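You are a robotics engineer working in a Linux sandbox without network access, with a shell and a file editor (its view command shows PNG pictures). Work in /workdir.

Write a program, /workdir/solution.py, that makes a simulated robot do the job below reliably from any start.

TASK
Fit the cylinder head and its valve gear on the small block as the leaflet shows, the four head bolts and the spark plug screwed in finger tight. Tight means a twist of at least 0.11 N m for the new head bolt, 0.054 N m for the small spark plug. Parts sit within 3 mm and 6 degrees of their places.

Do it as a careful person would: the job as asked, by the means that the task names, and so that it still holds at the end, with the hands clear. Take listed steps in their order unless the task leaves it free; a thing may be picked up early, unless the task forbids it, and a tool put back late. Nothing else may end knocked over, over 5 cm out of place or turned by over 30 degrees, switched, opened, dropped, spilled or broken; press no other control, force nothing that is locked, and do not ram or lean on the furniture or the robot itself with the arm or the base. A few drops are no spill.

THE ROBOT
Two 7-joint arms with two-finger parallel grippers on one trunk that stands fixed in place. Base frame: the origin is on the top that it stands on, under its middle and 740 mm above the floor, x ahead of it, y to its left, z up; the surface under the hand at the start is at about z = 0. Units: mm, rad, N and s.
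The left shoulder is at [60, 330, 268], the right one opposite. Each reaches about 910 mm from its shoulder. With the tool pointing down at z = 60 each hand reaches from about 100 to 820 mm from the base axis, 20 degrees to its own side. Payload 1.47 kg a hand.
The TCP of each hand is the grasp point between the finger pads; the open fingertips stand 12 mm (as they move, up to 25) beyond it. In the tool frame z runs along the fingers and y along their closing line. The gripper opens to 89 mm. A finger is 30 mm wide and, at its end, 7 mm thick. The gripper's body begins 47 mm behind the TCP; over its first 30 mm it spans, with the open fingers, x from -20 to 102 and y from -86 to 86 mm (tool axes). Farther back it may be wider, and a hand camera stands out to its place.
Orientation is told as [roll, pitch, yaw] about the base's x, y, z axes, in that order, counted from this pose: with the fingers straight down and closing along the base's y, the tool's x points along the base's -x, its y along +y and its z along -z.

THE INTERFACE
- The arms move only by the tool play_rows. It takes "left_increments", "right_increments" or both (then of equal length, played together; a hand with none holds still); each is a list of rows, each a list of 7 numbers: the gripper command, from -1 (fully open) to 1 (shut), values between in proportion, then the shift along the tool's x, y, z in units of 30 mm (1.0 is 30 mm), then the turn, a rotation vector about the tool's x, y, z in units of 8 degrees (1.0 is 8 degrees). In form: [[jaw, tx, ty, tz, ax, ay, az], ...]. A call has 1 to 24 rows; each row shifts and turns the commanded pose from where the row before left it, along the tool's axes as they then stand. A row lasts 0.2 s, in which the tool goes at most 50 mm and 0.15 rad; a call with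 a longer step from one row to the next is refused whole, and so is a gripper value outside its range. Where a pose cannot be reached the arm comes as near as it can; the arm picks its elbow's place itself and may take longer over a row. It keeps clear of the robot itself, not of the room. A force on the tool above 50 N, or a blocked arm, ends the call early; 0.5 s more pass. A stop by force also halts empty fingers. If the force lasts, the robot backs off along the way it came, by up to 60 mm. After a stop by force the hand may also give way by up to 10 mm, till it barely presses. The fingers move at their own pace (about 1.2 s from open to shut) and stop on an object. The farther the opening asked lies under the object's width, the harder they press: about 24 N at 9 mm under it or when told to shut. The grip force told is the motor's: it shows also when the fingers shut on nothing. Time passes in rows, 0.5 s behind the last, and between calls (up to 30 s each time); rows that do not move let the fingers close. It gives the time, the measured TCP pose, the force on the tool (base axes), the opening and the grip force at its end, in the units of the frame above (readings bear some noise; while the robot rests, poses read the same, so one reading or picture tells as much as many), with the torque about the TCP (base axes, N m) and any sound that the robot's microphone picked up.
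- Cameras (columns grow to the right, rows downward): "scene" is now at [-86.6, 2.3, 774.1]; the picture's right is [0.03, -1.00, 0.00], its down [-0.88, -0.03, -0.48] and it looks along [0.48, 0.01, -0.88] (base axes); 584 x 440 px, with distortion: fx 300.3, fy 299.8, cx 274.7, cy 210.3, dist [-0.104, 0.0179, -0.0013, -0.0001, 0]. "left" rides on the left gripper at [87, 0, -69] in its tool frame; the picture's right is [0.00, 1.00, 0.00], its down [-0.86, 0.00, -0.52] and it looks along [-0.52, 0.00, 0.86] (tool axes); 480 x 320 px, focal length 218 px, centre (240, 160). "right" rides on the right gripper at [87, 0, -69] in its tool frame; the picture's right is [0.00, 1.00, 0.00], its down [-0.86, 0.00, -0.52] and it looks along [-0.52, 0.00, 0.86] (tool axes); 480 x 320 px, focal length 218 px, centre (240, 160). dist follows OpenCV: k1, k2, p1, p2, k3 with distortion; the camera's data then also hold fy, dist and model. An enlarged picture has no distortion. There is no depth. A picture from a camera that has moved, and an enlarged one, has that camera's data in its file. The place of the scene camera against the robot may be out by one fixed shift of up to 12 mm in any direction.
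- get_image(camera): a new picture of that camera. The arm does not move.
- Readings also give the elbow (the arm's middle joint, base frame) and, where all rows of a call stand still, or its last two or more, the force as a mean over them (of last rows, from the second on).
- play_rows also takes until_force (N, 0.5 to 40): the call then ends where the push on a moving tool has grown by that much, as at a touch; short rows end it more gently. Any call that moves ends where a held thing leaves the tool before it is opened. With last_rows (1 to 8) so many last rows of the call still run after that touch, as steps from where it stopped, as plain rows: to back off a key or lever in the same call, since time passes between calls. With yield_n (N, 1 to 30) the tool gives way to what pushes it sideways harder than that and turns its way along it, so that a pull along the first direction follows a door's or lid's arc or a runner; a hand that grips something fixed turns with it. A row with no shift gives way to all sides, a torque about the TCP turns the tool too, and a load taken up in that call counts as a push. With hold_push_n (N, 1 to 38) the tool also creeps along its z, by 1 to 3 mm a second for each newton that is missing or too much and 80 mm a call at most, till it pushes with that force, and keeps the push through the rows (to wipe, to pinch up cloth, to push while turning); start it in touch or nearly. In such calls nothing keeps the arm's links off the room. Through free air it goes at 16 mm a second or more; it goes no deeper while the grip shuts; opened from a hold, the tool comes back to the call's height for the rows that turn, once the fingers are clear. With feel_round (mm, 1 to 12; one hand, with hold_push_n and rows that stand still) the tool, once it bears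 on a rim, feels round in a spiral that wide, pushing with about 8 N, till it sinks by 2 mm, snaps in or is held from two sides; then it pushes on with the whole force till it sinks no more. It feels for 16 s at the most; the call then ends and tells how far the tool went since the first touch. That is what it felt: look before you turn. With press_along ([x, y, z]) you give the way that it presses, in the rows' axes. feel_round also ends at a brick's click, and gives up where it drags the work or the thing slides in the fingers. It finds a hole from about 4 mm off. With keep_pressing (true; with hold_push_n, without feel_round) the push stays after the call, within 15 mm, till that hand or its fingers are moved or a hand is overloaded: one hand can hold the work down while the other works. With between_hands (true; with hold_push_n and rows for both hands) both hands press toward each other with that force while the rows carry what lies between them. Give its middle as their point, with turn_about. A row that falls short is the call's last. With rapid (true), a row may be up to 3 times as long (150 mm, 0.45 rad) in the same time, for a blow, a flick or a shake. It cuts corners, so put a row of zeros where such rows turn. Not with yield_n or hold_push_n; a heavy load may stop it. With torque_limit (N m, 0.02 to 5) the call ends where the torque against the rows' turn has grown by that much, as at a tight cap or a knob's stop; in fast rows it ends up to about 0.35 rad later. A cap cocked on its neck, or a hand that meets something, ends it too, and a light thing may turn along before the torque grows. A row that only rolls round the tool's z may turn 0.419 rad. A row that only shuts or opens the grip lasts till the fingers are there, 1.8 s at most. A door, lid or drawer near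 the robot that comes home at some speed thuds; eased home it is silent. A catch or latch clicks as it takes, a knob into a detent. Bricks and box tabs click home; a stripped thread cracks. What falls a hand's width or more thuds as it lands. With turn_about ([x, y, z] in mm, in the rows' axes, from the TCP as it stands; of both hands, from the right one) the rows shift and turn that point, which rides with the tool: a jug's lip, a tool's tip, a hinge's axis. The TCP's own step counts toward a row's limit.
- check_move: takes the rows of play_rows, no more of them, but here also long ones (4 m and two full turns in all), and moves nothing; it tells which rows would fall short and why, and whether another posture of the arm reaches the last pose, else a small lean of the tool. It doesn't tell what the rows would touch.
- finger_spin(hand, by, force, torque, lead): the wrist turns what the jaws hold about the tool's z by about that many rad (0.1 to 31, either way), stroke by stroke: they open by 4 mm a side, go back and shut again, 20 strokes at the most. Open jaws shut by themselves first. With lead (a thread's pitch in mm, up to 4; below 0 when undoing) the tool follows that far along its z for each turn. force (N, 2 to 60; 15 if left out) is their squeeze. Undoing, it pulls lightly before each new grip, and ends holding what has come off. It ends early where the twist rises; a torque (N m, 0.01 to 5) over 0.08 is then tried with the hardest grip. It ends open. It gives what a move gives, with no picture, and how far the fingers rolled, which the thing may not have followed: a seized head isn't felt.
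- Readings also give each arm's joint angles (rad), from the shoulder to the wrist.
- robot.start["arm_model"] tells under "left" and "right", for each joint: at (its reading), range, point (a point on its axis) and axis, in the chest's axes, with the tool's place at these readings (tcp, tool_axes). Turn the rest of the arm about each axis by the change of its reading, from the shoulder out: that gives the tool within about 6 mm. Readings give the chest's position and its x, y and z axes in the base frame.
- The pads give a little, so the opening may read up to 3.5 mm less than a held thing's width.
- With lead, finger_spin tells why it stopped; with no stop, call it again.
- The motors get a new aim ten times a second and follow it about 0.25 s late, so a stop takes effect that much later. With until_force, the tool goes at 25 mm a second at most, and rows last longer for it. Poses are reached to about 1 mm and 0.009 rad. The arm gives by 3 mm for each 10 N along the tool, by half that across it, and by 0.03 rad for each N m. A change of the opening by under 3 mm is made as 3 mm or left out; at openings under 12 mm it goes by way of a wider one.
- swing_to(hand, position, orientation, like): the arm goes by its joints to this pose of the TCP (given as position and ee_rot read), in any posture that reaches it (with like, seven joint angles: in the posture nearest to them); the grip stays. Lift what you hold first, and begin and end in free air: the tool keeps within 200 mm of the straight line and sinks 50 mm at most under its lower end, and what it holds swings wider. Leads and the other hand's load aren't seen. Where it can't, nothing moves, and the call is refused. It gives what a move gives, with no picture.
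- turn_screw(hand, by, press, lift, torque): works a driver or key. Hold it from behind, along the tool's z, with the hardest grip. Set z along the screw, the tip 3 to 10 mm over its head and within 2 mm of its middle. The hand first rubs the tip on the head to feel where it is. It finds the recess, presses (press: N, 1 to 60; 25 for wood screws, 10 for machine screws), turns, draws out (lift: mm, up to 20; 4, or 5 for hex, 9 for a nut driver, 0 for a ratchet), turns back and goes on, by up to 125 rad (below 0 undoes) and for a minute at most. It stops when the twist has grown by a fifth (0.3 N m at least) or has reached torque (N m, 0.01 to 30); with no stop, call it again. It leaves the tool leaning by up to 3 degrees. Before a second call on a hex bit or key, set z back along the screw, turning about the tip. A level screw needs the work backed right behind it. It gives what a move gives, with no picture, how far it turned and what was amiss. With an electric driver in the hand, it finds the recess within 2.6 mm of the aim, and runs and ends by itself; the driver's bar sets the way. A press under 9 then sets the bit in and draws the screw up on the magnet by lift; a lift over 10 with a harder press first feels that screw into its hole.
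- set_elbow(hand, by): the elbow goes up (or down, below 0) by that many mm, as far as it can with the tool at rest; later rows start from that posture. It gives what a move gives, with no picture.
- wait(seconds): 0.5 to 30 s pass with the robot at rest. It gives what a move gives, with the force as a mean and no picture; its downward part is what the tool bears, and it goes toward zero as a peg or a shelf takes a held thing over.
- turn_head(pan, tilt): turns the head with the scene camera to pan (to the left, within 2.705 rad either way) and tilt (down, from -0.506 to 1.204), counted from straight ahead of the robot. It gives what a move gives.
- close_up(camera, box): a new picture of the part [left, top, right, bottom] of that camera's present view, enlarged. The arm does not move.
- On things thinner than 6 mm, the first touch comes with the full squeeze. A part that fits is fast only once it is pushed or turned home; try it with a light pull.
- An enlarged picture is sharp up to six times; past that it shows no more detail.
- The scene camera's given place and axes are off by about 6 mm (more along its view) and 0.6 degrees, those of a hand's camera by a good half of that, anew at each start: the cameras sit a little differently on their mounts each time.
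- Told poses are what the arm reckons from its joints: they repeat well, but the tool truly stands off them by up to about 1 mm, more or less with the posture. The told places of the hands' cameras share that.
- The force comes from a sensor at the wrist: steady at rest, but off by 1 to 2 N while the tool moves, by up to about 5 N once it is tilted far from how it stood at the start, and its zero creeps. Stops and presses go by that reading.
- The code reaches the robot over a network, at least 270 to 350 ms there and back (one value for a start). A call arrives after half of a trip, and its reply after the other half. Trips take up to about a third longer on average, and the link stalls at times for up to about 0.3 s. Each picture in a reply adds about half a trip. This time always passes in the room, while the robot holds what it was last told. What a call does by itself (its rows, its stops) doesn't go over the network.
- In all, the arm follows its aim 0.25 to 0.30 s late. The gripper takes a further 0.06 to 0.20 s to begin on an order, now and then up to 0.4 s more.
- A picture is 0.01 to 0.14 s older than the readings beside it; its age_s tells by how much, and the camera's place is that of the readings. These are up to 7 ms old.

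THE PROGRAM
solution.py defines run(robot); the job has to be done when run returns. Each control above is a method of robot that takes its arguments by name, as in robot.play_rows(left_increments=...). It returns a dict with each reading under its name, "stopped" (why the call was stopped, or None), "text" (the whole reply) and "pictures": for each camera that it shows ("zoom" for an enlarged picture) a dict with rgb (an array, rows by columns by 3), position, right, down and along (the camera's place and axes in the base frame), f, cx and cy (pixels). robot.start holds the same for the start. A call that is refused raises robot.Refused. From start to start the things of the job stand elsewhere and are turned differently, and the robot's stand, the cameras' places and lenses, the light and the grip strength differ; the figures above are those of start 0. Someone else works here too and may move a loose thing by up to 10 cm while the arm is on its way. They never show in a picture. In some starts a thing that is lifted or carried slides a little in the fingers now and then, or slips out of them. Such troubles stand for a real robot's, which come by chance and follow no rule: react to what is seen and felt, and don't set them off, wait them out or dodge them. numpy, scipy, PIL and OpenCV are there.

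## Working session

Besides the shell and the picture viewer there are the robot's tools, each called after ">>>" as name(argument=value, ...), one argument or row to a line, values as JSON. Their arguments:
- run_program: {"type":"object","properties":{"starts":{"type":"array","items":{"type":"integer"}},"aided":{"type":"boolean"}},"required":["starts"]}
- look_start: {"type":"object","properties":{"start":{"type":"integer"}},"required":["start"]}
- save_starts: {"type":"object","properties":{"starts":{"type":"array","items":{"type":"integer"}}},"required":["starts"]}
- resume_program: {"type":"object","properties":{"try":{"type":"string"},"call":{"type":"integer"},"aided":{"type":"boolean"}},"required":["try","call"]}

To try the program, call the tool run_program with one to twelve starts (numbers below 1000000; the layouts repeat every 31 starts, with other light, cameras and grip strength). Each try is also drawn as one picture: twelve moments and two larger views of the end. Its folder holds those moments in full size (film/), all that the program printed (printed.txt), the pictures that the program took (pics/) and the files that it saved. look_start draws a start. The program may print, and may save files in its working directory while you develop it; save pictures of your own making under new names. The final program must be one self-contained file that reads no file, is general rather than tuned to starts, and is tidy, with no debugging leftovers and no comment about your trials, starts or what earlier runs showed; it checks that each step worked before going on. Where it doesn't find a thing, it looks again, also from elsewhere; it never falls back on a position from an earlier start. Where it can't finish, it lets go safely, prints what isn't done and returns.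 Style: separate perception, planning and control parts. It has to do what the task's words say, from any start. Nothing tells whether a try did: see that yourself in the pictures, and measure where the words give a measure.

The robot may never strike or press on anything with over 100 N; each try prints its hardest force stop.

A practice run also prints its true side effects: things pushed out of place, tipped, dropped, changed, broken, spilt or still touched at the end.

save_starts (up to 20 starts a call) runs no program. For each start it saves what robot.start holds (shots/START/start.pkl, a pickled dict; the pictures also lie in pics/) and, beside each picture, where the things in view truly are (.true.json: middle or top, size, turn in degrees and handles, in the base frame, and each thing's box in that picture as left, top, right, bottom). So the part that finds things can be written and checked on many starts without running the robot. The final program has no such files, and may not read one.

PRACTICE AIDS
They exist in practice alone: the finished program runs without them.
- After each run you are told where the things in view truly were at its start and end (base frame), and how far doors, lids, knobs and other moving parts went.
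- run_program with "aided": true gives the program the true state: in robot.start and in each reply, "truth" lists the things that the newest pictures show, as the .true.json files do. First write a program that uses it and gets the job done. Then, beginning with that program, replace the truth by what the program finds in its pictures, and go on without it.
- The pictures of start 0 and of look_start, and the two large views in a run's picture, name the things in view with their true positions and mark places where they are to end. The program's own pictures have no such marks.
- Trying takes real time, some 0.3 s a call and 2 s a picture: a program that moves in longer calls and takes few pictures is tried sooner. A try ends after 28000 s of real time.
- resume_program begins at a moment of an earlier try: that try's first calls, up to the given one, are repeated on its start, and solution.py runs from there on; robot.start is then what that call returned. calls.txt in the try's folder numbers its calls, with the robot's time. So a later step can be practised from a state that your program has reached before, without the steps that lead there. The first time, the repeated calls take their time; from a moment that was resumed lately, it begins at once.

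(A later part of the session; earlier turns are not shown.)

```bash
cd /workdir; cat src/a_geometry.py src/b0_robot.py src/b1_kit.py
```

```text
"""Fits the cylinder head and its valve gear on the block.

The file has five parts: geometry, the kit, perception, planning, control, and the job that ties
them together. Lengths are in mm and angles in degrees unless a name says otherwise.
"""
from collections import Counter
from contextlib import suppress
from copy import copy
from dataclasses import dataclass, replace
from functools import lru_cache
from heapq import heappop, heappush
from itertools import islice, product

import cv2
import numpy as np
from scipy import ndimage
from scipy.optimize import least_squares
from scipy.spatial.transform import Rotation


# ----------------------------------------------------------------------------------------------
# Geometry
# ----------------------------------------------------------------------------------------------

X, Y, Z = np.eye(3)
TOOL_DOWN = np.diag([-1.0, 1.0, -1.0])


def rotation(axis, angle):
    return Rotation.from_rotvec(np.radians(angle) * np.asarray(axis, float)).as_matrix()


def heading(angle):
    return np.array([np.cos(np.radians(angle)), np.sin(np.radians(angle)), 0.0])


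def bearing(vector):
    return float(np.degrees(np.arctan2(vector[1], vector[0])))


def wrap(angle, period=360.0):
    return (angle + period / 2) % period - period / 2


def unit(vectors):
    return vectors / np.maximum(np.linalg.norm(vectors, axis=-1, keepdims=True), 1e-9)


def apart(a, b):
    """Level distance between two points."""
    return float(np.hypot(a[0] - b[0], a[1] - b[1]))


def off_segment(point, a, b):
    """Level distance from a point to the stretch between two others."""
    along = (b - a)[:2]
    return apart(point, a[:2] + along * np.clip((point - a)[:2] @ along / max(along @ along, 1e-9), 0, 1))


class Pose:
    """A rigid placement: origin p and axes R (columns)."""

    def __init__(self, p=(0, 0, 0), R=None):
        self.p = np.array(p, float)
        self.R = np.eye(3) if R is None else np.array(R, float)

    @classmethod
    def level(cls, p, yaw=0.0):
        return cls(p, rotation(Z, yaw))

    @classmethod
    def tool(cls, p, yaw):
        """A tool that points straight down."""
        return cls(p, rotation(Z, yaw) @ TOOL_DOWN)

    def __call__(self, points):
        return np.asarray(points, float) @ self.R.T + self.p

    def __matmul__(self, other):
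        return Pose(self(other.p), self.R @ other.R)

    def inverse(self):
        return Pose(-self.R.T @ self.p, self.R.T)

    def shifted(self, by):
        return Pose(self.p + by, self.R)

    def turned(self, axis, angle, about=None):
        about, turn = self.p if about is None else about, rotation(axis, angle)
        return Pose(about + turn @ (self.p - about), turn @ self.R)

    def turn_to(self, other):
        """Rotation vector in degrees, in the outer axes, that takes these axes to the other's."""
        return np.degrees(Rotation.from_matrix(other.R @ self.R.T).as_rotvec())

    @property
    def tilt(self):
        """Angle between the own z and the vertical line."""
        return float(np.degrees(np.arccos(min(1.0, abs(self.R[2, 2])))))

    @property
    def yaw(self):
        """Yaw of a part, or of a tool, once its lean is taken out."""
        R = self.R @ TOOL_DOWN if self.R[2, 2] < 0 else self.R
        return bearing([R[0, 0] + R[1, 1], R[1, 0] - R[0, 1]])


# ----------------------------------------------------------------------------------------------
# What is known beforehand: the robot and the kit
# ----------------------------------------------------------------------------------------------

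SIDE_SIGN = {'left': 1, 'right': -1}
SHOULDER = {side: np.array([60.0, 330.0 * sign, 0.0]) for side, sign in SIDE_SIGN.items()}
OTHER_SIDE = {'left': 'right', 'right': 'left'}
MAST = np.zeros(3)
FULL_OPENING = 88.7
HALF_FINGER = 15.0
HAND_FOCAL = 218.0
HAND_CAMERA = Pose((87, 0, -69), np.transpose([[0, 1, 0], [-0.856, 0, -0.517], [-0.517, 0, 0.856]]))


def fingertip(width):
    """How far the fingertips stand beyond the TCP at this opening; the fingers swing on 55 mm links."""
    return float(np.sqrt(55 ** 2 - (width / 2 - 8.9) ** 2) - 30.04)


def plain_yaw(side, place):
    """The tool's yaw with the wrist in the middle of its range: the camera is on the side away from the shoulder."""
    return bearing(place - SHOULDER[side]) + 180


def wrist_twist(side, tool):
    return wrap(tool.yaw - plain_yaw(side, tool.p))


def line(a, b):
    """Rows of (point, tangent) along a straight edge."""
    a, b = np.array(a, float), np.array(b, float)
    count = max(3, int(np.linalg.norm(b - a) / 1.6))
    shares = (np.arange(count)[:, None] + 0.5) / count
    return np.stack([a + shares * (b - a), np.tile(unit(b - a), (count, 1))], 1)


def ring(centre, radius, axis=Z):
    angles = np.linspace(0, 2 * np.pi, int(np.clip(5 * radius, 24, 64)), endpoint=False)[:, None]
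    outward = np.cos(angles) * np.cross(axis, Y) + np.sin(angles) * Y
    return np.stack([centre + radius * outward, np.cross(axis, outward)], 1)


def border(x, y, z, corner=0.5):
    """The sides of a level rectangle that spans these ranges, without its rounded corners."""
    return np.vstack([line((x[0] + corner, at, z), (x[1] - corner, at, z)) for at in y]
                     + [line((at, y[0] + corner, z), (at, y[1] - corner, z)) for at in x])


def hexagon(z, radius):
    """A level hexagon with corners on the y axis."""
    corners = [radius * heading(angle) + z * Z for angle in range(30, 391, 60)]
    return np.vstack([line(a, b) for a, b in zip(corners, corners[1:])])


class Box:
    SKIN = 0.35

    def __init__(self, x, y, z):
        self.low, self.high = np.transpose([x, y, z]).astype(float)
        self.corners = np.array([(a, b, c) for a in x for b in y for c in z], float)

    def _excess(self, points):
        return np.maximum(self.low - points, points - self.high)

    def distance(self, points):
        """The mm from each point to the surface; below 0 inside."""
        excess = self._excess(points)
        return np.linalg.norm(np.maximum(excess, 0), axis=-1) + np.minimum(excess.max(-1), 0)

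    def surface(self, pitch):
        steps = [np.linspace(a, b, int(np.ceil((b - a) / pitch)) + 1) for a, b in zip(self.low, self.high)]
        points = np.stack(np.meshgrid(*steps), -1).reshape(-1, 3)
        return points[Box._excess(self, points).max(1) > -1e-6]

    def span(self, starts, ways):
        """Where rays enter and leave what lies under the skin."""
        meets = (np.array([[self.low + self.SKIN], [self.high - self.SKIN]]) - starts) / (ways + 1e-9)
        return meets.min(0).max(1), meets.max(0).min(1)

    def outline(self, eye):
        return []


class Rod(Box):
    """A cylinder along an axis, between two stations on it. A `plain` one has a smooth wall."""

    def __init__(self, radius, first, last, axis=Z, centre=(0, 0, 0), plain=True):
        self.radius, self.axis, self.plain = radius, axis, plain
        self.ends = np.array([centre + first * axis, centre + last * axis], float)
        super().__init__(*(self.ends + radius * np.outer([-1, 1], 1 - axis)).T)
        self.corners = np.vstack([ring(end, radius, axis)[::2, 0] for end in self.ends])

    def _excess(self, points):
        radial = np.linalg.norm((points - self.ends[0]) * (1 - self.axis), axis=-1) - self.radius
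        return np.stack([radial, super()._excess(points) @ self.axis], -1)

    def span(self, starts, ways):
        enters, leaves = super().span(starts, ways)
        starts, ways = (starts - self.ends[0]) * (1 - self.axis), ways * (1 - self.axis)
        a, b = (ways ** 2).sum(1) + 1e-9, (starts * ways).sum(1)
        root = np.sqrt(np.maximum(b ** 2 - a * ((starts ** 2).sum(1) - (self.radius - self.SKIN) ** 2), 0))
        return np.maximum(enters, (-b - root) / a), np.minimum(leaves, (-b + root) / a)

    def outline(self, eye):
        """The two lines along which the wall turns away from an eye."""
        across = np.cross(self.axis, unit(eye - self.ends.mean(0)))
        if not self.plain or np.linalg.norm(across) < 0.2:
            return []
        return [line(*(self.ends + side * self.radius * unit(across))) for side in (-1, 1)]


def lobe(ends, angle, heel=8.8, reach=8.4, nose=4.5):
    """The solids and the edges of a cam lobe on the x axis, its nose so many degrees from z."""
    out, sine = rotation(X, angle) @ Z, (heel - nose) / reach
    flanks = [sine * out + side * np.sqrt(1 - sine ** 2) * np.cross(X, out) for side in (-1, 1)]
    edges = []
    for centre in np.outer(ends, X):
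        back, front = ring(centre, heel, X), ring(centre + reach * out, nose, X)
        edges += [back[back[:, 0] @ out < sine * heel], front[front[:, 0] @ out > reach + sine * nose]]
        edges += [line(centre + heel * flank, centre + reach * out + nose * flank) for flank in flanks]
    middle = Rod((heel + nose) / 2, *ends, X, reach / 2 * out, plain=False)
    return [Rod(heel, *ends, X), middle, Rod(nose, *ends, X, reach * out)], edges


@dataclass(eq=False)
class Kind:
    """A kind of part in its own frame, in which z is up when the part is fitted."""
    name: str
    count: int
    material: str
    solids: list                    # its bulk, the piece that it is first known by ahead of the others
    edges: tuple = (np.zeros((0, 2, 3)),)       # its sharp edges
    period: float = 0.0             # the turn about z that leaves it alike; 0 for any
    stand: float = 0.0              # the height of the rack that it is laid out on
    laid_out: tuple = (Pose(),)     # its usual poses over the bench
    fallen: tuple = ()              # the other poses that it can come to rest in
    fallen_edges: tuple = ()        # the edges that show in those poses, if they are others
    hollow: Box = None              # what is cut out of its underside

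    def __post_init__(self):
        self.edges, self.fallen_edges = np.vstack(self.edges), np.vstack(self.fallen_edges or self.edges)
        self.corners = np.vstack([solid.corners for solid in self.solids])
        self.middle = (self.corners.min(0) + self.corners.max(0)) / 2
        self.radius = float(np.linalg.norm(self.corners - self.middle, axis=1).max())


def lying(radius, length, slope=0.0):
    """The pose of a round part on its side, with its lower end this far above the bench."""
    return Pose((0, length / 2, radius), rotation(X, 90 - slope))


DECK = 80.0
BOLT_HOLES = [(-38, 20), (38, -20), (38, 20), (-38, -20)]
DOWEL_HOLES = [(-45, 35), (24, -35)]
BORES = [(-14, 0), (14, 0)]
PLUG_HOLE = (0, -27)
TOWER_TOPS = [(x, y) for x in ((-46.75, -29.25), (29.25, 46.75)) for y in ((-28, -8), (8, 28))]
SHAFT_STEPS = [(8, -45, -25.2), (6.5, -23.1, -16.2), (6.5, -5.8, 11.7), (6.5, 22.2, 29.1), (8, 31.3, 51.1)]
COLLARS = [(-49, -45), (-25.2, -23.1), (29.1, 31.3), (51.1, 55)]
LOBE_ANGLES = {(-16.2, -5.8): -48, (11.7, 22.2): 48}
CAP_TOP = [border((-8.75, 8.75), (-28, 28), 14), ring((0, -20, 14), 5.1), ring((0, 20, 14), 5.1)]
DOWEL_GLINT = [line((x, 4.9, 2), (x, 4.9, 22)) for x in (-1.1, 1.1)]      # along its top as it lies
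PLATE = Box((-98, 98), (-64, 64), (0, 8))
LETTERING = Box((-24, 24), (-64, -47), (0, 24))

BLOCK = Kind(
    'block', 1, 'plate',
    [PLATE, Box((-62, 62), (-47, 47), (8, DECK))]
    + [Rod(9, 8, 16, centre=(x, y, 0), plain=False) for x in (-85, 85) for y in (-50, 50)],
    [border((-59, 59), (-44, 44), DECK, 6), ring((0, 0, DECK), 26)]
    + [ring((*at, DECK), 5.1) for at in BOLT_HOLES] + [ring((*at, DECK), 5.5) for at in DOWEL_HOLES],
    period=360)
DOWEL = Kind(
    'dowel', 2, 'steel', [Rod(5, 0, 24)], [ring(24 * Z, 3.9), ring(Z, 5)],
    fallen=(lying(5, 24),), fallen_edges=(ring(24 * Z, 3.9), ring(0 * Z, 3.9), *DOWEL_GLINT))
GASKET = Kind(
    'gasket', 1, 'orange', [Box((-59, 59), (-44, 44), (0, 2))],
    [border((-59, 59), (-44, 44), 2, 6), ring(2 * Z, 26)]
    + [ring((*at, 2), 5.1) for at in BOLT_HOLES] + [ring((*at, 2), 6) for at in DOWEL_HOLES],
    period=360, stand=6, laid_out=(Pose(14 * Z),), fallen=(Pose(),))
HEAD = Kind(
    'head', 1, 'steel',
    [Box((-59, 59), (-44, 44), (0, 20)), Box((-30, 30), (-15, 15), (19, 31))]
    + [Box(x, y, (19, 46)) for x, y in TOWER_TOPS] + [Box(x, (-9, 9), (19, 37)) for x, _ in TOWER_TOPS[::2]],
    [border((-59, 59), (-44, 44), 20, 6), ring((*PLUG_HOLE, 20), 5.4)]
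    + [ring((*at, 20), 6) for at in DOWEL_HOLES] + [ring((*at, 31), 11.9) for at in BORES]
    + [ring((*at, 46), 5.1) for at in BOLT_HOLES] + [border(x, y, 46) for x, y in TOWER_TOPS],
    period=360)
SPRING = Kind('spring', 2, 'blue', [Rod(8.5, 1, 21)], [ring(21 * Z, 8.5), ring(21 * Z, 6), ring(Z, 8.5)],
              fallen=(lying(8.5, 22),))
TAPPET = Kind(
    'tappet', 2, 'steel', [Rod(11, 0, 16.5)], [ring(16.5 * Z, 10.4)], fallen=(lying(11, 16.5),),
    fallen_edges=(ring(16.5 * Z, 10.4), ring(0 * Z, 10.6), ring(0 * Z, 9.8), ring(15 * Z, 9.4)),
    hollow=Rod(10.3, -1, 15.5))
CAMSHAFT = Kind(
    'camshaft', 1, 'steel',
    [Rod(*step, X) for step in SHAFT_STEPS] + [Rod(9.7, *ends, X, plain=False) for ends in COLLARS]
    + [Rod(8.8, *ends, X, plain=False) for ends in LOBE_ANGLES] + [Rod(22.6, -55, -49, X, plain=False)],
    [ring(x * X, 22.6, X) for x in (-55, -49)] + [ring(x * X, 9.7, X) for x in np.ravel(COLLARS)[1:]]
    + [ring(x * X, 8.8, X) for ends in LOBE_ANGLES for x in ends],
    period=360, stand=16, laid_out=(Pose(16.6 * Z, rotation(Y, 7.0)), Pose(26 * Z)))
LOBES = [Kind('lobe', 1, 'steel', *lobe(ends, angle)) for ends, angle in LOBE_ANGLES.items()]
CAP = Kind(
    'cap', 2, 'steel', [Box((-8.75, 8.75), (-28, 28), (0, 14))], CAP_TOP,
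    period=180, fallen=(Pose(8.75 * Z, rotation(Y, 90)),),
    fallen_edges=(*CAP_TOP, ring(-20 * Y, 5.1), ring(20 * Y, 5.1),
                  *(border((-8.75, 8.75), y, 0) for y in ((-28, -8.2), (8.2, 28))),
                  *(arc[arc[:, 0, 2] > 0] for arc in (ring(x * X, 8.2, X) for x in (-8.75, 8.75))),
                  *(line((x, y, 0), (x, y, 14)) for x in (-8.5, 8.5) for y in (-27.7, 27.7))),
    hollow=Rod(8.8, -10, 10, X))
WASHER = Kind('washer', 4, 'brass', [Rod(9, 0, 3, plain=False)], [ring(3 * Z, 9), ring(3 * Z, 5)],
              stand=10, laid_out=(Pose(14.3 * Z),), fallen=(Pose(), lying(9, 3)),
              fallen_edges=tuple(ring(z * Z, radius) for z in (0, 3) for radius in (5, 9)))
BOLT = Kind('bolt', 4, 'steel', [Rod(7, 75, 85, plain=False), Rod(9, 73, 75, plain=False), Rod(4, 0, 73)],
            [hexagon(85, 8.05), ring(74 * Z, 9), ring(0 * Z, 3.6)],
            period=60, stand=42, laid_out=(Pose(6 * Z),), fallen=(lying(4, 85, 3.9),))
PLUG = Kind(
    'plug', 1, 'steel',
    [Rod(5.5, 48, 64), Rod(6, 32, 48), Rod(3, 64, 74), Rod(8, 24, 32, plain=False), Rod(7.3, 12, 24), Rod(4.5, 0, 12)],
    [ring(74 * Z, 2.5), ring(64 * Z, 5.3), ring(0 * Z, 4.2)],
    stand=18, laid_out=(Pose(6 * Z),), fallen=(lying(7.5, 74),),
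    fallen_edges=tuple(ring(z * Z, r) for z, r in ((0, 4.2), (12, 7.2), (23.5, 7.7), (32, 7.7), (65, 4.5), (74, 2.5))))
WIDE_KINDS = (HEAD, GASKET, CAMSHAFT, CAP)
SQUAT_KINDS = (TAPPET, CAP, WASHER)     # let go aslant or a little above the bench, these still fall flat
LOOSE_KINDS = (*WIDE_KINDS, TAPPET, SPRING, WASHER, BOLT, PLUG, DOWEL)


@dataclass(eq=False)
class Part:
    kind: Kind
    pose: Pose

    @property
    def middle(self):
        return self.pose(self.kind.middle)

    @property
    def corners(self):
        return self.pose(self.kind.corners)

    @property
    def period(self):
        """The turn about the vertical that leaves it alike; 0 for any."""
        return 360 if self.pose.tilt > 30 else self.kind.period

    @property
    def upright(self):
        return self.pose.R[2, 2] > 0.87

    @property
    def on_stand(self):
        return self.kind.stand > 0 and self.upright and abs(self.pose.p[2] - self.kind.laid_out[-1].p[2]) < 4

    @property
    def on_side(self):
        return self.kind is not CAMSHAFT and self.pose.tilt > 30

    @property
    def on_block(self):
        return self.middle[2] > DECK - 15

    def outline(self, eye):
        """Points and tangents of its edges and round walls for an eye, leaving out what is sunk in its rack."""
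        own_eye = self.pose.inverse()(eye)
        edges = self.kind.edges if self.upright else self.kind.fallen_edges
        rows = np.vstack([edges] + [row for solid in self.kind.solids for row in solid.outline(own_eye)])
        points, tangents = self.pose(rows[:, 0]), rows[:, 1] @ self.pose.R.T
        above = (points[:, 2] > self.kind.stand) | (not self.on_stand)
        return points[above], tangents[above]

    def hides(self, points, eye):
        inverse = self.pose.inverse()
        rays = inverse(points), unit(inverse(eye) - inverse(points))
        enters, leaves = np.maximum(np.swapaxes([solid.span(*rays) for solid in self.kind.solids], 0, 1), 0)
        first, last = self.kind.hollow.span(*rays) if self.kind.hollow else (np.inf, 0)
        return np.any((leaves > enters) & ((first > enters) | (last < leaves)), 0)

    def distance(self, points):
        own = self.pose.inverse()(points)
        return np.min([solid.distance(own) for solid in self.kind.solids], 0)

    def overlaps(self, other):
        core = self.pose(np.vstack([(solid.corners + solid.corners.mean(0)) / 2 for solid in self.kind.solids]))
        return min(self.distance(other.middle), other.distance(self.middle), np.quantile(other.distance(core), 0.2)) < 0

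    def moved(self, by):
        return Part(self.kind, by @ self.pose)

    def turned(self, axis, angle):
        return Part(self.kind, self.pose.turned(axis, angle, self.middle))

    def unrolled(self):
        """A round part on its side looks alike however it is rolled; this is the roll that has its x axis level."""
        R = self.pose.R
        return self.turned(R[:, 2], bearing([R[2, 1], -R[2, 0]])) if self.on_side and self.kind not in WIDE_KINDS else self

    def levelled(self):
        """The part as it would lie on the bare bench, in the nearest of the poses that it can rest in."""
        rests = self.kind.fallen + (() if self.kind.stand else self.kind.laid_out)
        up = max((sign * self.pose.R @ rest.R[2] for rest in rests for sign in (1, -1)), key=Z.dot, default=Z)
        part = self.turned(unit(np.cross(up, Z)), np.degrees(np.arccos(min(up[2], 1))))
        return part.moved(Pose(-part.corners[:, 2].min() * Z))


@lru_cache(maxsize=None)
def fingers(width):
    """The fingers and their links at this opening, in the tool's frame."""
    tip, half = fingertip(width), width / 2
    pieces = [(HALF_FINGER, half, half + 7, tip - 9, tip), (HALF_FINGER, half, half + 13.5, tip - 45, tip - 8),
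              (17, half, half + 28, tip - 56, tip - 44), (17, half, half + 39, tip - 62, tip - 53),
              (20, 0, half + 48, -77, tip - 61)]
    solids = [Box((-x, x), sorted((sign * a, sign * b)), z) for x, a, b, *z in pieces for sign in (-1, 1)]
    return Kind('fingers', 1, '', solids)


POSTS = [Part(Kind('mast', 1, '', [Rod(50, 0, 260)]), Pose(MAST))] + [
    Part(Kind('foot', 2, '', [Rod(50, 0, 260), Rod(63, 0, 12)]), Pose(shoulder)) for shoulder in SHOULDER.values()]
HAND_BODY = [Box((-37, 37), (-50, 50), (-130, -65)), Box((-55, -33), (-30, 30), (-125, -80)),
             Box((37, 106), (-24, 24), (-100, -60))]
HAND_CORNERS = np.vstack([solid.surface(30) for solid in fingers(40).solids + HAND_BODY])


@lru_cache(maxsize=None)
def hand_points(width):
    """Points all over the hand at this opening, in the tool's frame."""
    solids = fingers(width).solids
    groups = (solids[:4], 5), (solids[4:], 12), (HAND_BODY, 20)
    return np.vstack([solid.surface(pitch) for group, pitch in groups for solid in group])
```

```bash
cd /workdir; cat src/d1_plan.py src/d2_routes.py
```

```text
# ----------------------------------------------------------------------------------------------
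# Planning: the leaflet's steps, and how a part is taken and where it is put
# ----------------------------------------------------------------------------------------------

@dataclass
class Thread:
    length: float           # how far the part is screwed in from where it is set down
    torque: float           # N m to screw it in with
    tips: float             # the height on the part of the fingertips that turn it
    pitch: float = 1.25


@dataclass(eq=False)
class Step:
    """One picture of the leaflet."""
    kind: Kind
    base: Kind              # the part that the seats are counted from
    places: list            # of its seats
    z: float
    entry: float            # how far above its seat the part is clear of all that guides it
    rim: float              # how far above its seat the surface lies that fingertips can land on
    push: float             # N to seat it with
    slack: float = 7.0      # how far the hand may stop short, as it does when the part has sunk in the fingers
    drop: float = 4.5       # how far above its seat it may be let go
    play: float = 3.0       # how far beside its seat it may be left
    thread: Thread = None
    snug: bool = False      # whether it has less room than the camera can tell, so that its way is felt for

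    def seat(self, scene, place):
        return scene.fitted_ones(self.base)[0].pose @ Pose((*place, self.z))


STEPS = [
    Step(DOWEL, BLOCK, DOWEL_HOLES, DECK - 12, entry=12, rim=12, push=8),
    Step(GASKET, BLOCK, [(0, 0)], DECK, entry=12, rim=0, push=4, slack=3),
    Step(HEAD, BLOCK, [(0, 0)], DECK + 2, entry=10, rim=0, push=10, slack=3),
    Step(SPRING, HEAD, BORES, 12, entry=19, rim=20.3, push=3),
    Step(TAPPET, HEAD, BORES, 19.9, entry=15, rim=11.6, push=4, slack=4.5, play=2.2, snug=True),
    Step(CAMSHAFT, HEAD, [(-3, 0)], 45, entry=16, rim=0, push=5, slack=4),
    Step(CAP, HEAD, [(-38, 0), (38, 0)], 46, entry=10, rim=0, push=4, slack=3, play=1.8),
    Step(WASHER, HEAD, BOLT_HOLES, 60, entry=2, rim=0, push=3, slack=4, play=2.6),
    Step(BOLT, HEAD, BOLT_HOLES, -2, entry=65, rim=65, push=4, drop=32, thread=Thread(8, 0.2, 79.8)),
    Step(PLUG, HEAD, [PLUG_HOLE], 12.2, entry=8, rim=8, push=4, slack=5.5, thread=Thread(4.2, 0.1, 56.5)),
]


@dataclass
class Hold:
    """A place at which a kind of part can be taken."""
    point: tuple            # the middle of what lies between the pads
    bite: float             # how far the fingertips go past it; below 0, how far they stop short of it
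    width: int
    shift: float            # how far it may lie from the middle of the pads
    yaws: tuple = tuple(range(0, 360, 15))
    cost: float = 0.0
    lean_cost: float = 0.0  # per degree, where a leaning hand has too little of the part between its pads
    seats: bool = True      # whether the part can go to its seat in this hold, or only to the bench
    endwise: bool = False   # whether the fingers close along its z, and not across it at one of the yaws
    rolls: tuple = (0,)     # by which the closing line may be turned about its x

    @property
    def closings(self):
        across = [rotation(X, roll) @ heading(yaw + 90) for yaw in self.yaws for roll in self.rolls]
        return np.array([Z, -Z] if self.endwise else across)


HOLDS = {
    DOWEL: [Hold((0, 0, 18.5), 4.5, 10, 11)],
    GASKET: [Hold((0, y, 1), 4, 23, 0, (0, 180)) for y in (-32.6, 32.6)],
    HEAD: [Hold((0, 0, 26.5), 4.5, 30, 10, (0, 180))] + [Hold((x, 0, 40), 7, 18, 4, (90, 270), seats=False) for x in (-38, 38)],
    SPRING: [Hold((0, 0, 19), 2.2, 17, 10), Hold((0, 0, 17), 8, 17, 10)],
    TAPPET: [Hold((0, 0, 12.5), 4, 22, 10), Hold((0, 0, 11), 8, 22, 10)],
    CAMSHAFT: [Hold((-52, 0, 0), -12, 6, 0, (90, 270)), Hold((-52, 0, 0), -14.5, 6, 0, (90, 270), cost=12),
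               *(Hold((x, 0, 0), 7, 19, 1, (0, 180), seats=False, rolls=(0, -18, 18, -32, 32)) for x in (-32, 3, 41))],
    CAP: [Hold((0, 0, 8.5), 5, 56, 9, (0, 180)), Hold((0, 0, 8.5), 5, 18, 9, (90, 270))],
    WASHER: [Hold((0, 0, 1.2), 2.2, 18, 10, (0, 180), lean_cost=8), Hold((0, 0, 1.2), 4.4, 18, 10, (0, 180), cost=4),
             Hold((0, 0, 1.2), 2.2, 18, 10, (*range(45, 136, 15), *range(225, 316, 15)), cost=10, lean_cost=8)],
    BOLT: [Hold((0, 0, 81), 4, 14, 8, tuple(range(30, 360, 60)))],
    PLUG: [Hold((0, 0, 57), 7, 11, 8)],
}
OFF_STAND_HOLDS = {
    GASKET: [replace(hold, bite=1.8) for hold in HOLDS[GASKET]],
    WASHER: [Hold((0, 0, 1.2), 2.2, 18, 10, lean_cost=8)],
}
FALLEN_HOLDS = {
    DOWEL: [Hold((0, 0, 18.5), 4.2, 10, 11, (90, 270)), Hold((0, 0, 12), 4.2, 24, 12, seats=False, endwise=True)],
    SPRING: [Hold((0, 0, 18), 7.5, 17, 10, (90, 270)), Hold((0, 0, 11), 7, 21, 10, seats=False, endwise=True)],
    TAPPET: [Hold((0, 0, 9), 7, 22, 10, (90, 270), seats=False), Hold((0, 0, 8), 7, 16, 8, seats=False, endwise=True)],
    CAP: [Hold((0, 0, 7), 6, 56, 9, (0, 180), seats=False)],
    WASHER: [Hold((0, 0, 1.5), 6, 18, 8, (90, 270), seats=False)],
    BOLT: [Hold((0, 0, 57), 6, 8, 11, (90, 270)), Hold((0, 0, 18), 4.3, 8, 11, (90, 270), cost=10, seats=False)],
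    PLUG: [Hold((0, 0, 57), 6, 11, 8, (90, 270)), Hold((0, 0, 20), 5, 15, 11, (90, 270), cost=10, seats=False)],
}
LEANS = (0, -12, 12, -24, 24, -35, 35, -45, 45)
STEEPEST_LEAN = 48


@dataclass(eq=False)
class Transfer:
    """A way to move a part: to its seat, with a turn that its shape leaves free, or else to a spot on the bench."""
    side: str
    part: Part
    hold: Hold
    lean: float
    grasp: Pose = None      # the tool in the part's frame
    opening: int = 0        # while the fingers come down
    turn: Pose = None
    spot: Pose = None

    @property
    def pick(self):
        return self.part.pose @ self.grasp

    @property
    def can_seat(self):
        from_above = self.part.kind is CAMSHAFT or -self.grasp.R[2, 2] > np.cos(np.radians(STEEPEST_LEAN))
        return self.hold.seats and from_above

    def place(self, step, seat, grasp=None):
        """The tool's pose when the part is down, or when the fingertips land before it is."""
        tool = (self.spot or seat @ self.turn) @ (grasp or self.grasp)
        if self.spot and self.part.kind in SQUAT_KINDS and tool.tilt > 24:
            tool = tool.turned(unit(np.cross(Z, tool.R[:, 2])), 22, self.spot(self.part.kind.middle))
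        tips = tool([[x, 0, fingertip(self.hold.width)] for x in (-HALF_FINGER, HALF_FINGER)])
        return tool.shifted(max(0, (0 if self.spot else seat.p[2] + step.rim) - tips[:, 2].min()) * Z)

    def drop(self, step, seat, grasp=None):
        """How far the part falls when it is let go."""
        return (self.place(step, seat, grasp) @ (grasp or self.grasp).inverse()).p[2] - (self.spot or seat).p[2]


def holds_of(part):
    special = {} if part.on_stand else OFF_STAND_HOLDS if part.upright else FALLEN_HOLDS
    return special.get(part.kind, HOLDS[part.kind])


def picks(part, hold, lean):
    """The poses of a tool that leans so much about its closing line at a hold, each with its cost."""
    point, depth = part.pose(hold.point), fingertip(hold.width)
    unrolled = part.pose.R @ rotation(X, -roll_of(part.pose) * (part.kind is CAMSHAFT))
    closings = hold.closings @ unrolled.T
    for closing in closings[abs(closings[:, 2]) < 0.6]:
        down = unit(closing[2] * closing - Z)
        axes = rotation(closing, lean) @ np.transpose([np.cross(closing, down), closing, down])
        if hold.bite < 0:
            yield 0, Pose(point + (hold.bite - depth) * axes[:, 2], axes)
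            continue
        for shift in {share * hold.shift for share in (-1, -0.5, 0, 0.5, 1)}:
            lost = HALF_FINGER * abs(axes[2, 0]) + shift * axes[2, 0]
            if lost < 1.1 * hold.bite:
                tips = point + (hold.bite - lost) * down - shift * axes[:, 0]
                cost = (shift / 4) ** 2 + 15 * (lost / hold.bite) ** 2 + 60 * closing[2] ** 2
                yield cost, Pose(tips - depth * axes[:, 2], axes)


def seat_turns(kind):
    """The turns that a part may be seated with, each with its cost. A rolled camshaft has to be taken again."""
    if kind is CAMSHAFT:
        return [(100 * (roll != 0) + 2.5 * abs(roll), Pose(R=rotation(X, roll))) for roll in range(-180, 180, 5)]
    return [(0, Pose.level((0, 0, 0), yaw)) for yaw in np.arange(0, 360, kind.period or 15)]


def bench_poses(part):
    """The poses about the origin that a part can be set down in: upright or on the way there, and as it lies."""
    kind, level = part.kind, part.levelled()
    poses = [] if kind.stand and kind is not WASHER else [Pose()] if part.upright or part.on_side else list(kind.fallen)
    if part.on_side or (kind.stand or not part.upright) and not (part.on_stand or part.on_block):
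        poses.append(level.pose.shifted(-level.middle * [1, 1, 0]))
    return [pose.turned(Z, yaw, np.zeros(3)) for pose in poses for yaw in range(0, 360, 60)]


def strain(side, tool):
    """How awkward a pose is for an arm; infinite where it is out of reach or the robot is in its own way."""
    wrist = tool(-200 * Z) - 200 * Z
    radius, twist = apart(wrist, SHOULDER[side]), abs(wrist_twist(side, tool))
    heights = (30, 130, 250, 370, 430)
    spare = min(radius - np.interp(wrist[2], heights, (172, 150, 130, 110, 110)),
                np.interp(wrist[2], heights, (722, 715, 680, 620, 570)) - radius)
    by_other, by_mast = apart(wrist, SHOULDER[OTHER_SIDE[side]]), off_segment(MAST, SHOULDER[side], wrist)
    by_foot = np.hypot(*(tool(HAND_CORNERS) - SHOULDER['left' if tool.p[1] > 0 else 'right']).T[:2]).min()
    if spare < 0 or twist > 170 or tool.tilt > STEEPEST_LEAN or by_other < 175 or by_mast < 105 or by_foot < 66:
        return np.inf
    excesses = ((50 - spare) / 7, twist / 90, (twist - 135) / 4, (270 - by_other) / 8, (135 - by_mast) / 3, (90 - by_foot) / 1.5)
    return sum(max(0, excess) ** 2 for excess in excesses)


def effort(side, tool, shunned):
    """The strain of a pose, and more where it is like one of the (side, pose) pairs that did not work."""
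    return strain(side, tool) + sum(
        15 + 150 * max(0, 1 - np.linalg.norm(other.turn_to(tool)) / 40)
        for other_side, other in shunned if other_side == side and np.linalg.norm(other.p - tool.p) < 45)


def crowding(scene, tool, width, besides):
    """The cost of how near the hand comes to each other thing, the fingers and the rest of it taken apart."""
    points, cost = hand_points(width), 0.0
    tips = points[:, 2] > -22
    for room in scene.clearances(tool(points), besides):
        if room.min() < -4:
            return np.inf
        for gaps, needed, wanted in ((room[tips], 1, 6), (room[~tips], 3, 18)):
            cost += 30 * max(0, 1 - gaps.min() / wanted) ** 2 + 40 * max(0, needed - gaps.min())
            cost += np.maximum(wanted - gaps, 0).mean()
    return cost


def cheapest(*stages):
    """The least total cost of a chain of choices, and its last choice.

    Each stage gives the (cost, choice) pairs that can follow a choice of the stage before.
    """
    queue, serial = [(0.0, 0, 0, None)], 0
    while queue:
        cost, _, depth, choice = heappop(queue)
        if depth == len(stages):
            return cost, choice
        for extra, option in stages[depth](choice):
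            if np.isfinite(extra):
                serial += 1
                heappush(queue, (cost + extra, serial, depth + 1, option))
    return np.inf, None


class Planner:
    """Finds the easiest way to bring one of some parts to a seat, or to where it is easier to take."""

    STOPOVER_COSTS = (80, 350, 350, 350, 350, np.inf)     # by how many there have been

    def __init__(self, scene, step, seat, parts, sides, shunned, stopovers):
        self.scene, self.step, self.seat, self.parts = scene, step, seat, parts
        self.sides = sides          # the cost of using each arm
        self.shunned = shunned      # arms and poses that did not work
        self.stopover_cost = self.STOPOVER_COSTS[stopovers]
        self.turns, self.places, self.onward_costs, self.end_costs = seat_turns(step.kind), {}, {}, {}

    def best(self):
        return cheapest(self._holds, self._picks, self._openings, self._aims, self._ends, self._room_at_end)

    def _open_places(self, side):
        """A few places on the bench, each with a cost for being tight, awkward for an arm or far from the seat."""
        places = np.array([(x, y, 0) for x in range(160, 621, 20) for y in range(-620, 621, 20)], float)
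        room = self.scene.open_ground(places) - self.step.kind.radius
        reach, onward = (np.hypot(*(places - point).T[:2]) for point in (SHOULDER[side], self.seat.p))
        costs = np.maximum(0, 80 - room) / 2 + np.maximum(0, abs(reach - 400) - 130) / 3 + onward / 12
        chosen, avoided = [], [tool.p for _, tool in self.shunned]
        for index in np.argsort(costs):
            if len(chosen) < 4 and room[index] > 10 and all(apart(places[index], place) > 90 for place in avoided):
                chosen.append((costs[index], places[index]))
                avoided.append(places[index])
        return chosen

    def _onward_cost(self, part, spot):
        there = Part(part.kind, spot)
        key = (part, *there.middle.round(), *(spot.R.round(2).ravel() if there.period else ()))
        if key not in self.onward_costs:
            scene = self.scene.supposing(there, part)
            planner = Planner(scene, self.step, self.seat, [there], self.sides, self.shunned, -1)
            taking = min(cheapest(planner._holds, planner._picks, planner._openings)[0], 250 * (1 - spot.R[2, 2]))
            self.onward_costs[key] = min(planner.best()[0], 600 + taking)
        return self.onward_costs[key]

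    def _holds(self, _):
        for side, part, lean in product(self.sides, self.parts, LEANS):
            for hold in holds_of(part):
                if hold.seats or np.isfinite(self.stopover_cost):
                    cost = self.sides[side] + hold.cost + hold.lean_cost * abs(lean) + 14 * (lean != 0) + (lean / 8) ** 2
                    yield cost, Transfer(side, part, hold, lean)

    def _picks(self, way):
        for cost, tool in picks(way.part, way.hold, way.lean):
            way = replace(way, grasp=way.part.pose.inverse() @ tool)
            if way.can_seat or np.isfinite(self.stopover_cost):
                cost += effort(way.side, tool, self.shunned)
                for spare in (12, 7):
                    yield cost + 12 - spare, replace(way, opening=way.hold.width + spare)

    def _openings(self, way):
        through_bore = [way.part] if way.part.kind is GASKET else []
        yield crowding(self.scene, way.pick, way.opening, through_bore), way

    def _aims(self, way):
        """To the seat or to the bench. A round part that is cocked in its hole is best stood on the bench first."""
        cocked = way.part.on_block and way.part.kind in (DOWEL, TAPPET)
        if way.can_seat:
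            yield 250 * cocked, (way, self._on_seat)
        yield self.stopover_cost, (way, self._on_bench)

    def _on_seat(self, way):
        return [(cost, replace(way, turn=turn)) for cost, turn in self.turns]

    def _on_bench(self, way):
        if way.side not in self.places:
            self.places[way.side] = self._open_places(way.side)
        for (cost, place), pose in product(self.places[way.side], bench_poses(way.part)):
            spot = pose.shifted(place)
            yield cost + self._onward_cost(way.part, spot), replace(way, spot=spot)

    def _ends(self, aim):
        way, ends_of = aim
        for cost, end in ends_of(way):
            tool, drop = end.place(self.step, self.seat), end.drop(self.step, self.seat)
            if drop <= (self.step.drop if end.turn else 10 if way.part.kind in SQUAT_KINDS else 2.5):
                yield cost + effort(way.side, tool, self.shunned) + (tool.tilt / 8) ** 2, end

    def _room_at_end(self, way):
        tool = way.place(self.step, self.seat).shifted(2 * Z)
        key = (*tool.p.round(1), *tool.R[:, :2].ravel().round(2), way.hold.width)
        if key not in self.end_costs:
            self.end_costs[key] = crowding(self.scene, tool, way.hold.width + 6, self.parts)
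        yield self.end_costs[key], way


@dataclass
class Drag:
    """A way to draw a part out of a tight place, under the shut fingertips."""
    side: str
    part: Part
    pick: Pose              # the tool as it touches the part
    by: np.ndarray          # how far the tool goes
    share: float            # how much of that the part goes; less than all where it rolls
    opening: int = 0


def plan_drag(scene, part, sides, shunned):
    """The easiest drag to more room. A round part slides along its axis, or rolls a short way across it."""
    column = part.middle + np.outer(np.arange(0, 30, 0.5), Z)
    top, axis = column[part.distance(column) < 0.3][-1], part.pose.R @ (X if part.kind is CAMSHAFT else Z)
    is_round = part.kind is CAMSHAFT or part.on_side and part.kind is not CAP
    sole = [(x, y, 0) for x in (-HALF_FINGER, HALF_FINGER) for y in (-6, 6)]
    stances = [Pose(R=rotation(Y, lean)) @ Pose(shift * X) for lean in LEANS[:5] for shift in (-11, -5, 0, 5, 11)]
    stances += [Pose(R=rotation(X, lean)) @ Pose(-3 * np.sign(lean) * Y) for lean in LEANS[1:7]]

    def room(by):
        return scene.open_ground(part.corners + by, [part]).min()

    def strokes(_):
        now = room(0)
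        for angle in bearing(axis) + np.arange(0, 360, 90 if is_round else 20):
            rolls = is_round and abs(heading(angle) @ axis) < 0.5
            share = part.middle[2] / top[2] if rolls else 1.0
            squeeze = 0
            for length in range(11, 36, 6) if rolls else range(10, 171, 10):
                then = room(length * heading(angle))
                squeeze = max(squeeze, min(now, 2) - 3 - then)
                if then > now + 7 and squeeze < 8:
                    yield length / 4 + 4 * max(0, 40 - then) + 40 * squeeze, (length * heading(angle), share)

    def touches(stroke):
        move, share = stroke
        by = move / share
        for yaw, stance in product(range(0, 360, 30), stances):
            tips = Pose.tool(top, bearing(move) + yaw) @ stance
            tool = tips @ Pose(-fingertip(0) * Z)
            stays_under = (abs(tips.inverse()(top + move - by)[:2]) < (13, 5)).all()
            if stays_under and tips(sole)[:, 2].min() > part.middle[2]:
                for side in sides:
                    cost = sides[side] + (tool.tilt / 4) ** 2 + stance.p @ stance.p / 9 + strain(side, tool.shifted(by))
                    yield cost + effort(side, tool, shunned), Drag(side, part, tool, by, share)

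    def passages(drag):
        tools = (drag.pick.shifted(share * drag.by) for share in (0, 0.3, 0.6, 1))
        yield sum(crowding(scene, tool, 0, [part]) for tool in tools) / 2, drag

    return cheapest(strokes, touches, passages)[1]


def plan_move(scene, step, seat, parts, sides, shunned, stopovers):
    """The best transfer or, where the fingers have no room round a part on the bench, a drag."""
    _, way = Planner(scene, step, seat, parts, sides, shunned, stopovers).best()
    if way:
        failures = sum(np.linalg.norm(tool.p - way.pick.p) < 25 for _, tool in shunned)
        if crowding(scene, way.pick, way.opening, [way.part]) < 200 / (1 + 2 * failures):
            return way
    drags = (plan_drag(scene, part, sides, shunned) for part in parts if not (part.on_stand or part.on_block))
    return next(filter(None, drags), way)


def screw_grasp(scene, step, part, sides):
    """The arm and the tool's pose with which a screw that stands in its hole is best turned."""
    hold = HOLDS[part.kind][0]
    tools = [Pose.tool(part.pose.p + (step.thread.tips + fingertip(hold.width)) * Z, part.pose.yaw + yaw) for yaw in hold.yaws]
    return cheapest(lambda _: ((sides[side] + strain(side, tool), (side, tool)) for side in sides for tool in tools),
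                    lambda choice: [(crowding(scene, choice[1], hold.width + 8, [part]), choice)])[1]


# ----------------------------------------------------------------------------------------------
# Planning: routes and viewpoints
# ----------------------------------------------------------------------------------------------

def bulk(width, held):
    """Points all over the hand and what it holds, also where that may sink to, in the tool's frame."""
    points = hand_points(round(width))
    if held is None:
        return points
    load = np.vstack([held.pose(solid.surface(12)) for solid in held.kind.solids])
    return np.vstack([points, load, load + 10 * Z])


def depth_in_rack(part):
    return max(0.0, part.kind.stand - part.corners[:, 2].min()) if part.on_stand else 0.0


def free_height(scene, tool, points, margin):
    """The lowest height, from the tool's own up, at which these points of it have room."""
    for rise in range(0, 320, 10):
        if scene.clearance(tool(points) + rise * Z) > margin:
            break
    return tool.p[2] + rise


def sweep(side, start, twist, goal):
    """Poses from start to goal in even steps round the shoulder and clear of it, which never wind the wrist up."""
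    def polar(tool, turn):
        azimuth = bearing(tool.p - SHOULDER[side])
        lean = rotation(Z, -azimuth) @ Pose.tool(tool.p, tool.yaw).turn_to(tool)
        return np.array([azimuth, turn, apart(tool.p, SHOULDER[side]), tool.p[2], *lean])

    first, last = polar(start, twist), polar(goal, wrist_twist(side, goal))
    change = last - first
    length = np.linalg.norm([np.radians(change[0]) * max(first[2], last[2]), change[2], change[3]])
    count = int(np.ceil(max(1, length / 38, (abs(change[0] + change[1]) + np.linalg.norm(change[4:])) / 8)))
    poses = []
    for azimuth, turn, radius, z, *lean in first + np.linspace(0, 1, count + 1)[:, None] * change:
        upright = Pose.tool(SHOULDER[side] + max(radius, 165) * heading(azimuth) + z * Z, azimuth + turn + 180)
        poses.append(upright.turned(rotation(Z, azimuth) @ lean, 1))
    return poses


def with_pauses(start, path):
    """The path with a pause at each sharp corner, which the arm would else cut."""
    legs = unit(np.diff([tool.p for tool in [start] + path], axis=0))
    sharp = (legs[:-1] * legs[1:]).sum(1) < 0.6
    return [tool for tool, pause in zip(path, [*sharp, False]) for _ in range(3 if pause else 1)]


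def route(scene, side, start, twist, goal, points):
    """Poses that lead from start to goal over all that stands between, and no higher than needed."""
    poses = sweep(side, start, twist, goal)
    floor = min(105, 40 + apart(start.p, goal.p) / 2)
    needed = [free_height(scene, tool.shifted(max(0, floor - tool(points)[:, 2].min()) * Z), points, 14) for tool in poses]
    needed = ndimage.maximum_filter1d(np.where(needed > np.array([tool.p[2] for tool in poses]) + 1, needed, 0), 3)
    heights = np.maximum(needed, [tool.p[2] for tool in poses])
    heights = np.minimum(np.maximum.accumulate(heights), np.maximum.accumulate(heights[::-1])[::-1])
    path = [Pose((*tool.p[:2], z), tool.R) for tool, z in zip(poses, heights)] + [goal]
    return with_pauses(start, [tool for before, tool in zip([start] + path, path)
                               if np.linalg.norm(tool.p - before.p) + np.linalg.norm(before.turn_to(tool)) > 0.3])


def routes_of(scene, way, start, twist, step, seat):
    """The poses that lead from start to a way's pick, and those that lead from start by there to its end."""
    above = way.pick.shifted((30 + depth_in_rack(way.part)) * Z)
    there = route(scene, way.side, start, twist, above, bulk(way.opening, None))
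    if isinstance(way, Drag):
        return [there + [way.pick, way.pick.shifted(way.by), way.pick]]
    laden, place = bulk(way.hold.width, Part(way.part.kind, way.grasp.inverse())), way.place(step, seat)
    onward = route(scene, way.side, above, wrist_twist(way.side, above), place.shifted((step.entry + 4) * Z), laden)
    return [there + [way.pick], there + onward + [place]]


def viewpoint(target, yaw, height, lean):
    """The upright tool whose camera looks at a target from this height, so many degrees off the vertical."""
    axes = Pose.tool((0, 0, 0), yaw)
    return axes.shifted(target + height * Z + axes(X) * height * np.tan(np.radians(lean)) - axes(HAND_CAMERA.p))


def viewpoints(scene, side, target, yaw, width, height=170, lean=12):
    """Poses in reach and in the clear that show a target, those most like the wish first."""
    options = []
    for turn, rise, slant in product((0, -30, 30, -70, 70, -110, 110, -150, 150, 180), (0, 35, 70, 120), (0, 10, 20)):
        tool = viewpoint(target, yaw + turn, height + rise, lean + slant * np.sign(28 - lean))
        options.append((abs(turn) / 2 + rise / 8 + slant + strain(side, tool) / 2, tool))
    for cost, tool in sorted(options, key=lambda option: option[0]):
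        if np.isfinite(cost) and scene.clearance(tool(hand_points(round(width)))) > 14:
            if not any(part.hides(target[None] + 2 * Z, tool(HAND_CAMERA.p))[0] for part in scene.parts if part.distance(target) > 3):
                yield tool


def park_pose(side):
    azimuth = 65 * SIDE_SIGN[side]
    return Pose.tool(SHOULDER[side] + 330 * heading(azimuth) + 400 * Z, azimuth + 180)


def survey_poses(side, again):
    """A sweep high over the arm's half of the bench; when it has to look again, from other places."""
    xs, ys, yaw = ((170, 310, 450, 560), (600, 330, 60), 180) if again else ((220, 400, 580), (480, 150), 180)
    places = [(x, y * SIDE_SIGN[side], 370) for index, y in enumerate(ys) for x in xs[::(-1) ** index]]
    return [tool for tool in (Pose.tool(place, yaw) for place in places) if np.isfinite(strain(side, tool))]


def calibration_viewpoints(scene, side):
    """The choices for views of the deck from two heights at each of three turns of the wrist."""
    deck = scene.block.pose(DECK * Z)
    wishes = ((-90, 170, 17), (-90, 270, 30), (0, 170, 30), (0, 270, 12), (90, 270, 30), (90, 170, 17))
    return [viewpoints(scene, side, deck, plain_yaw(side, deck) + twist, FULL_OPENING, height, lean) for twist, height, lean in wishes]
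```

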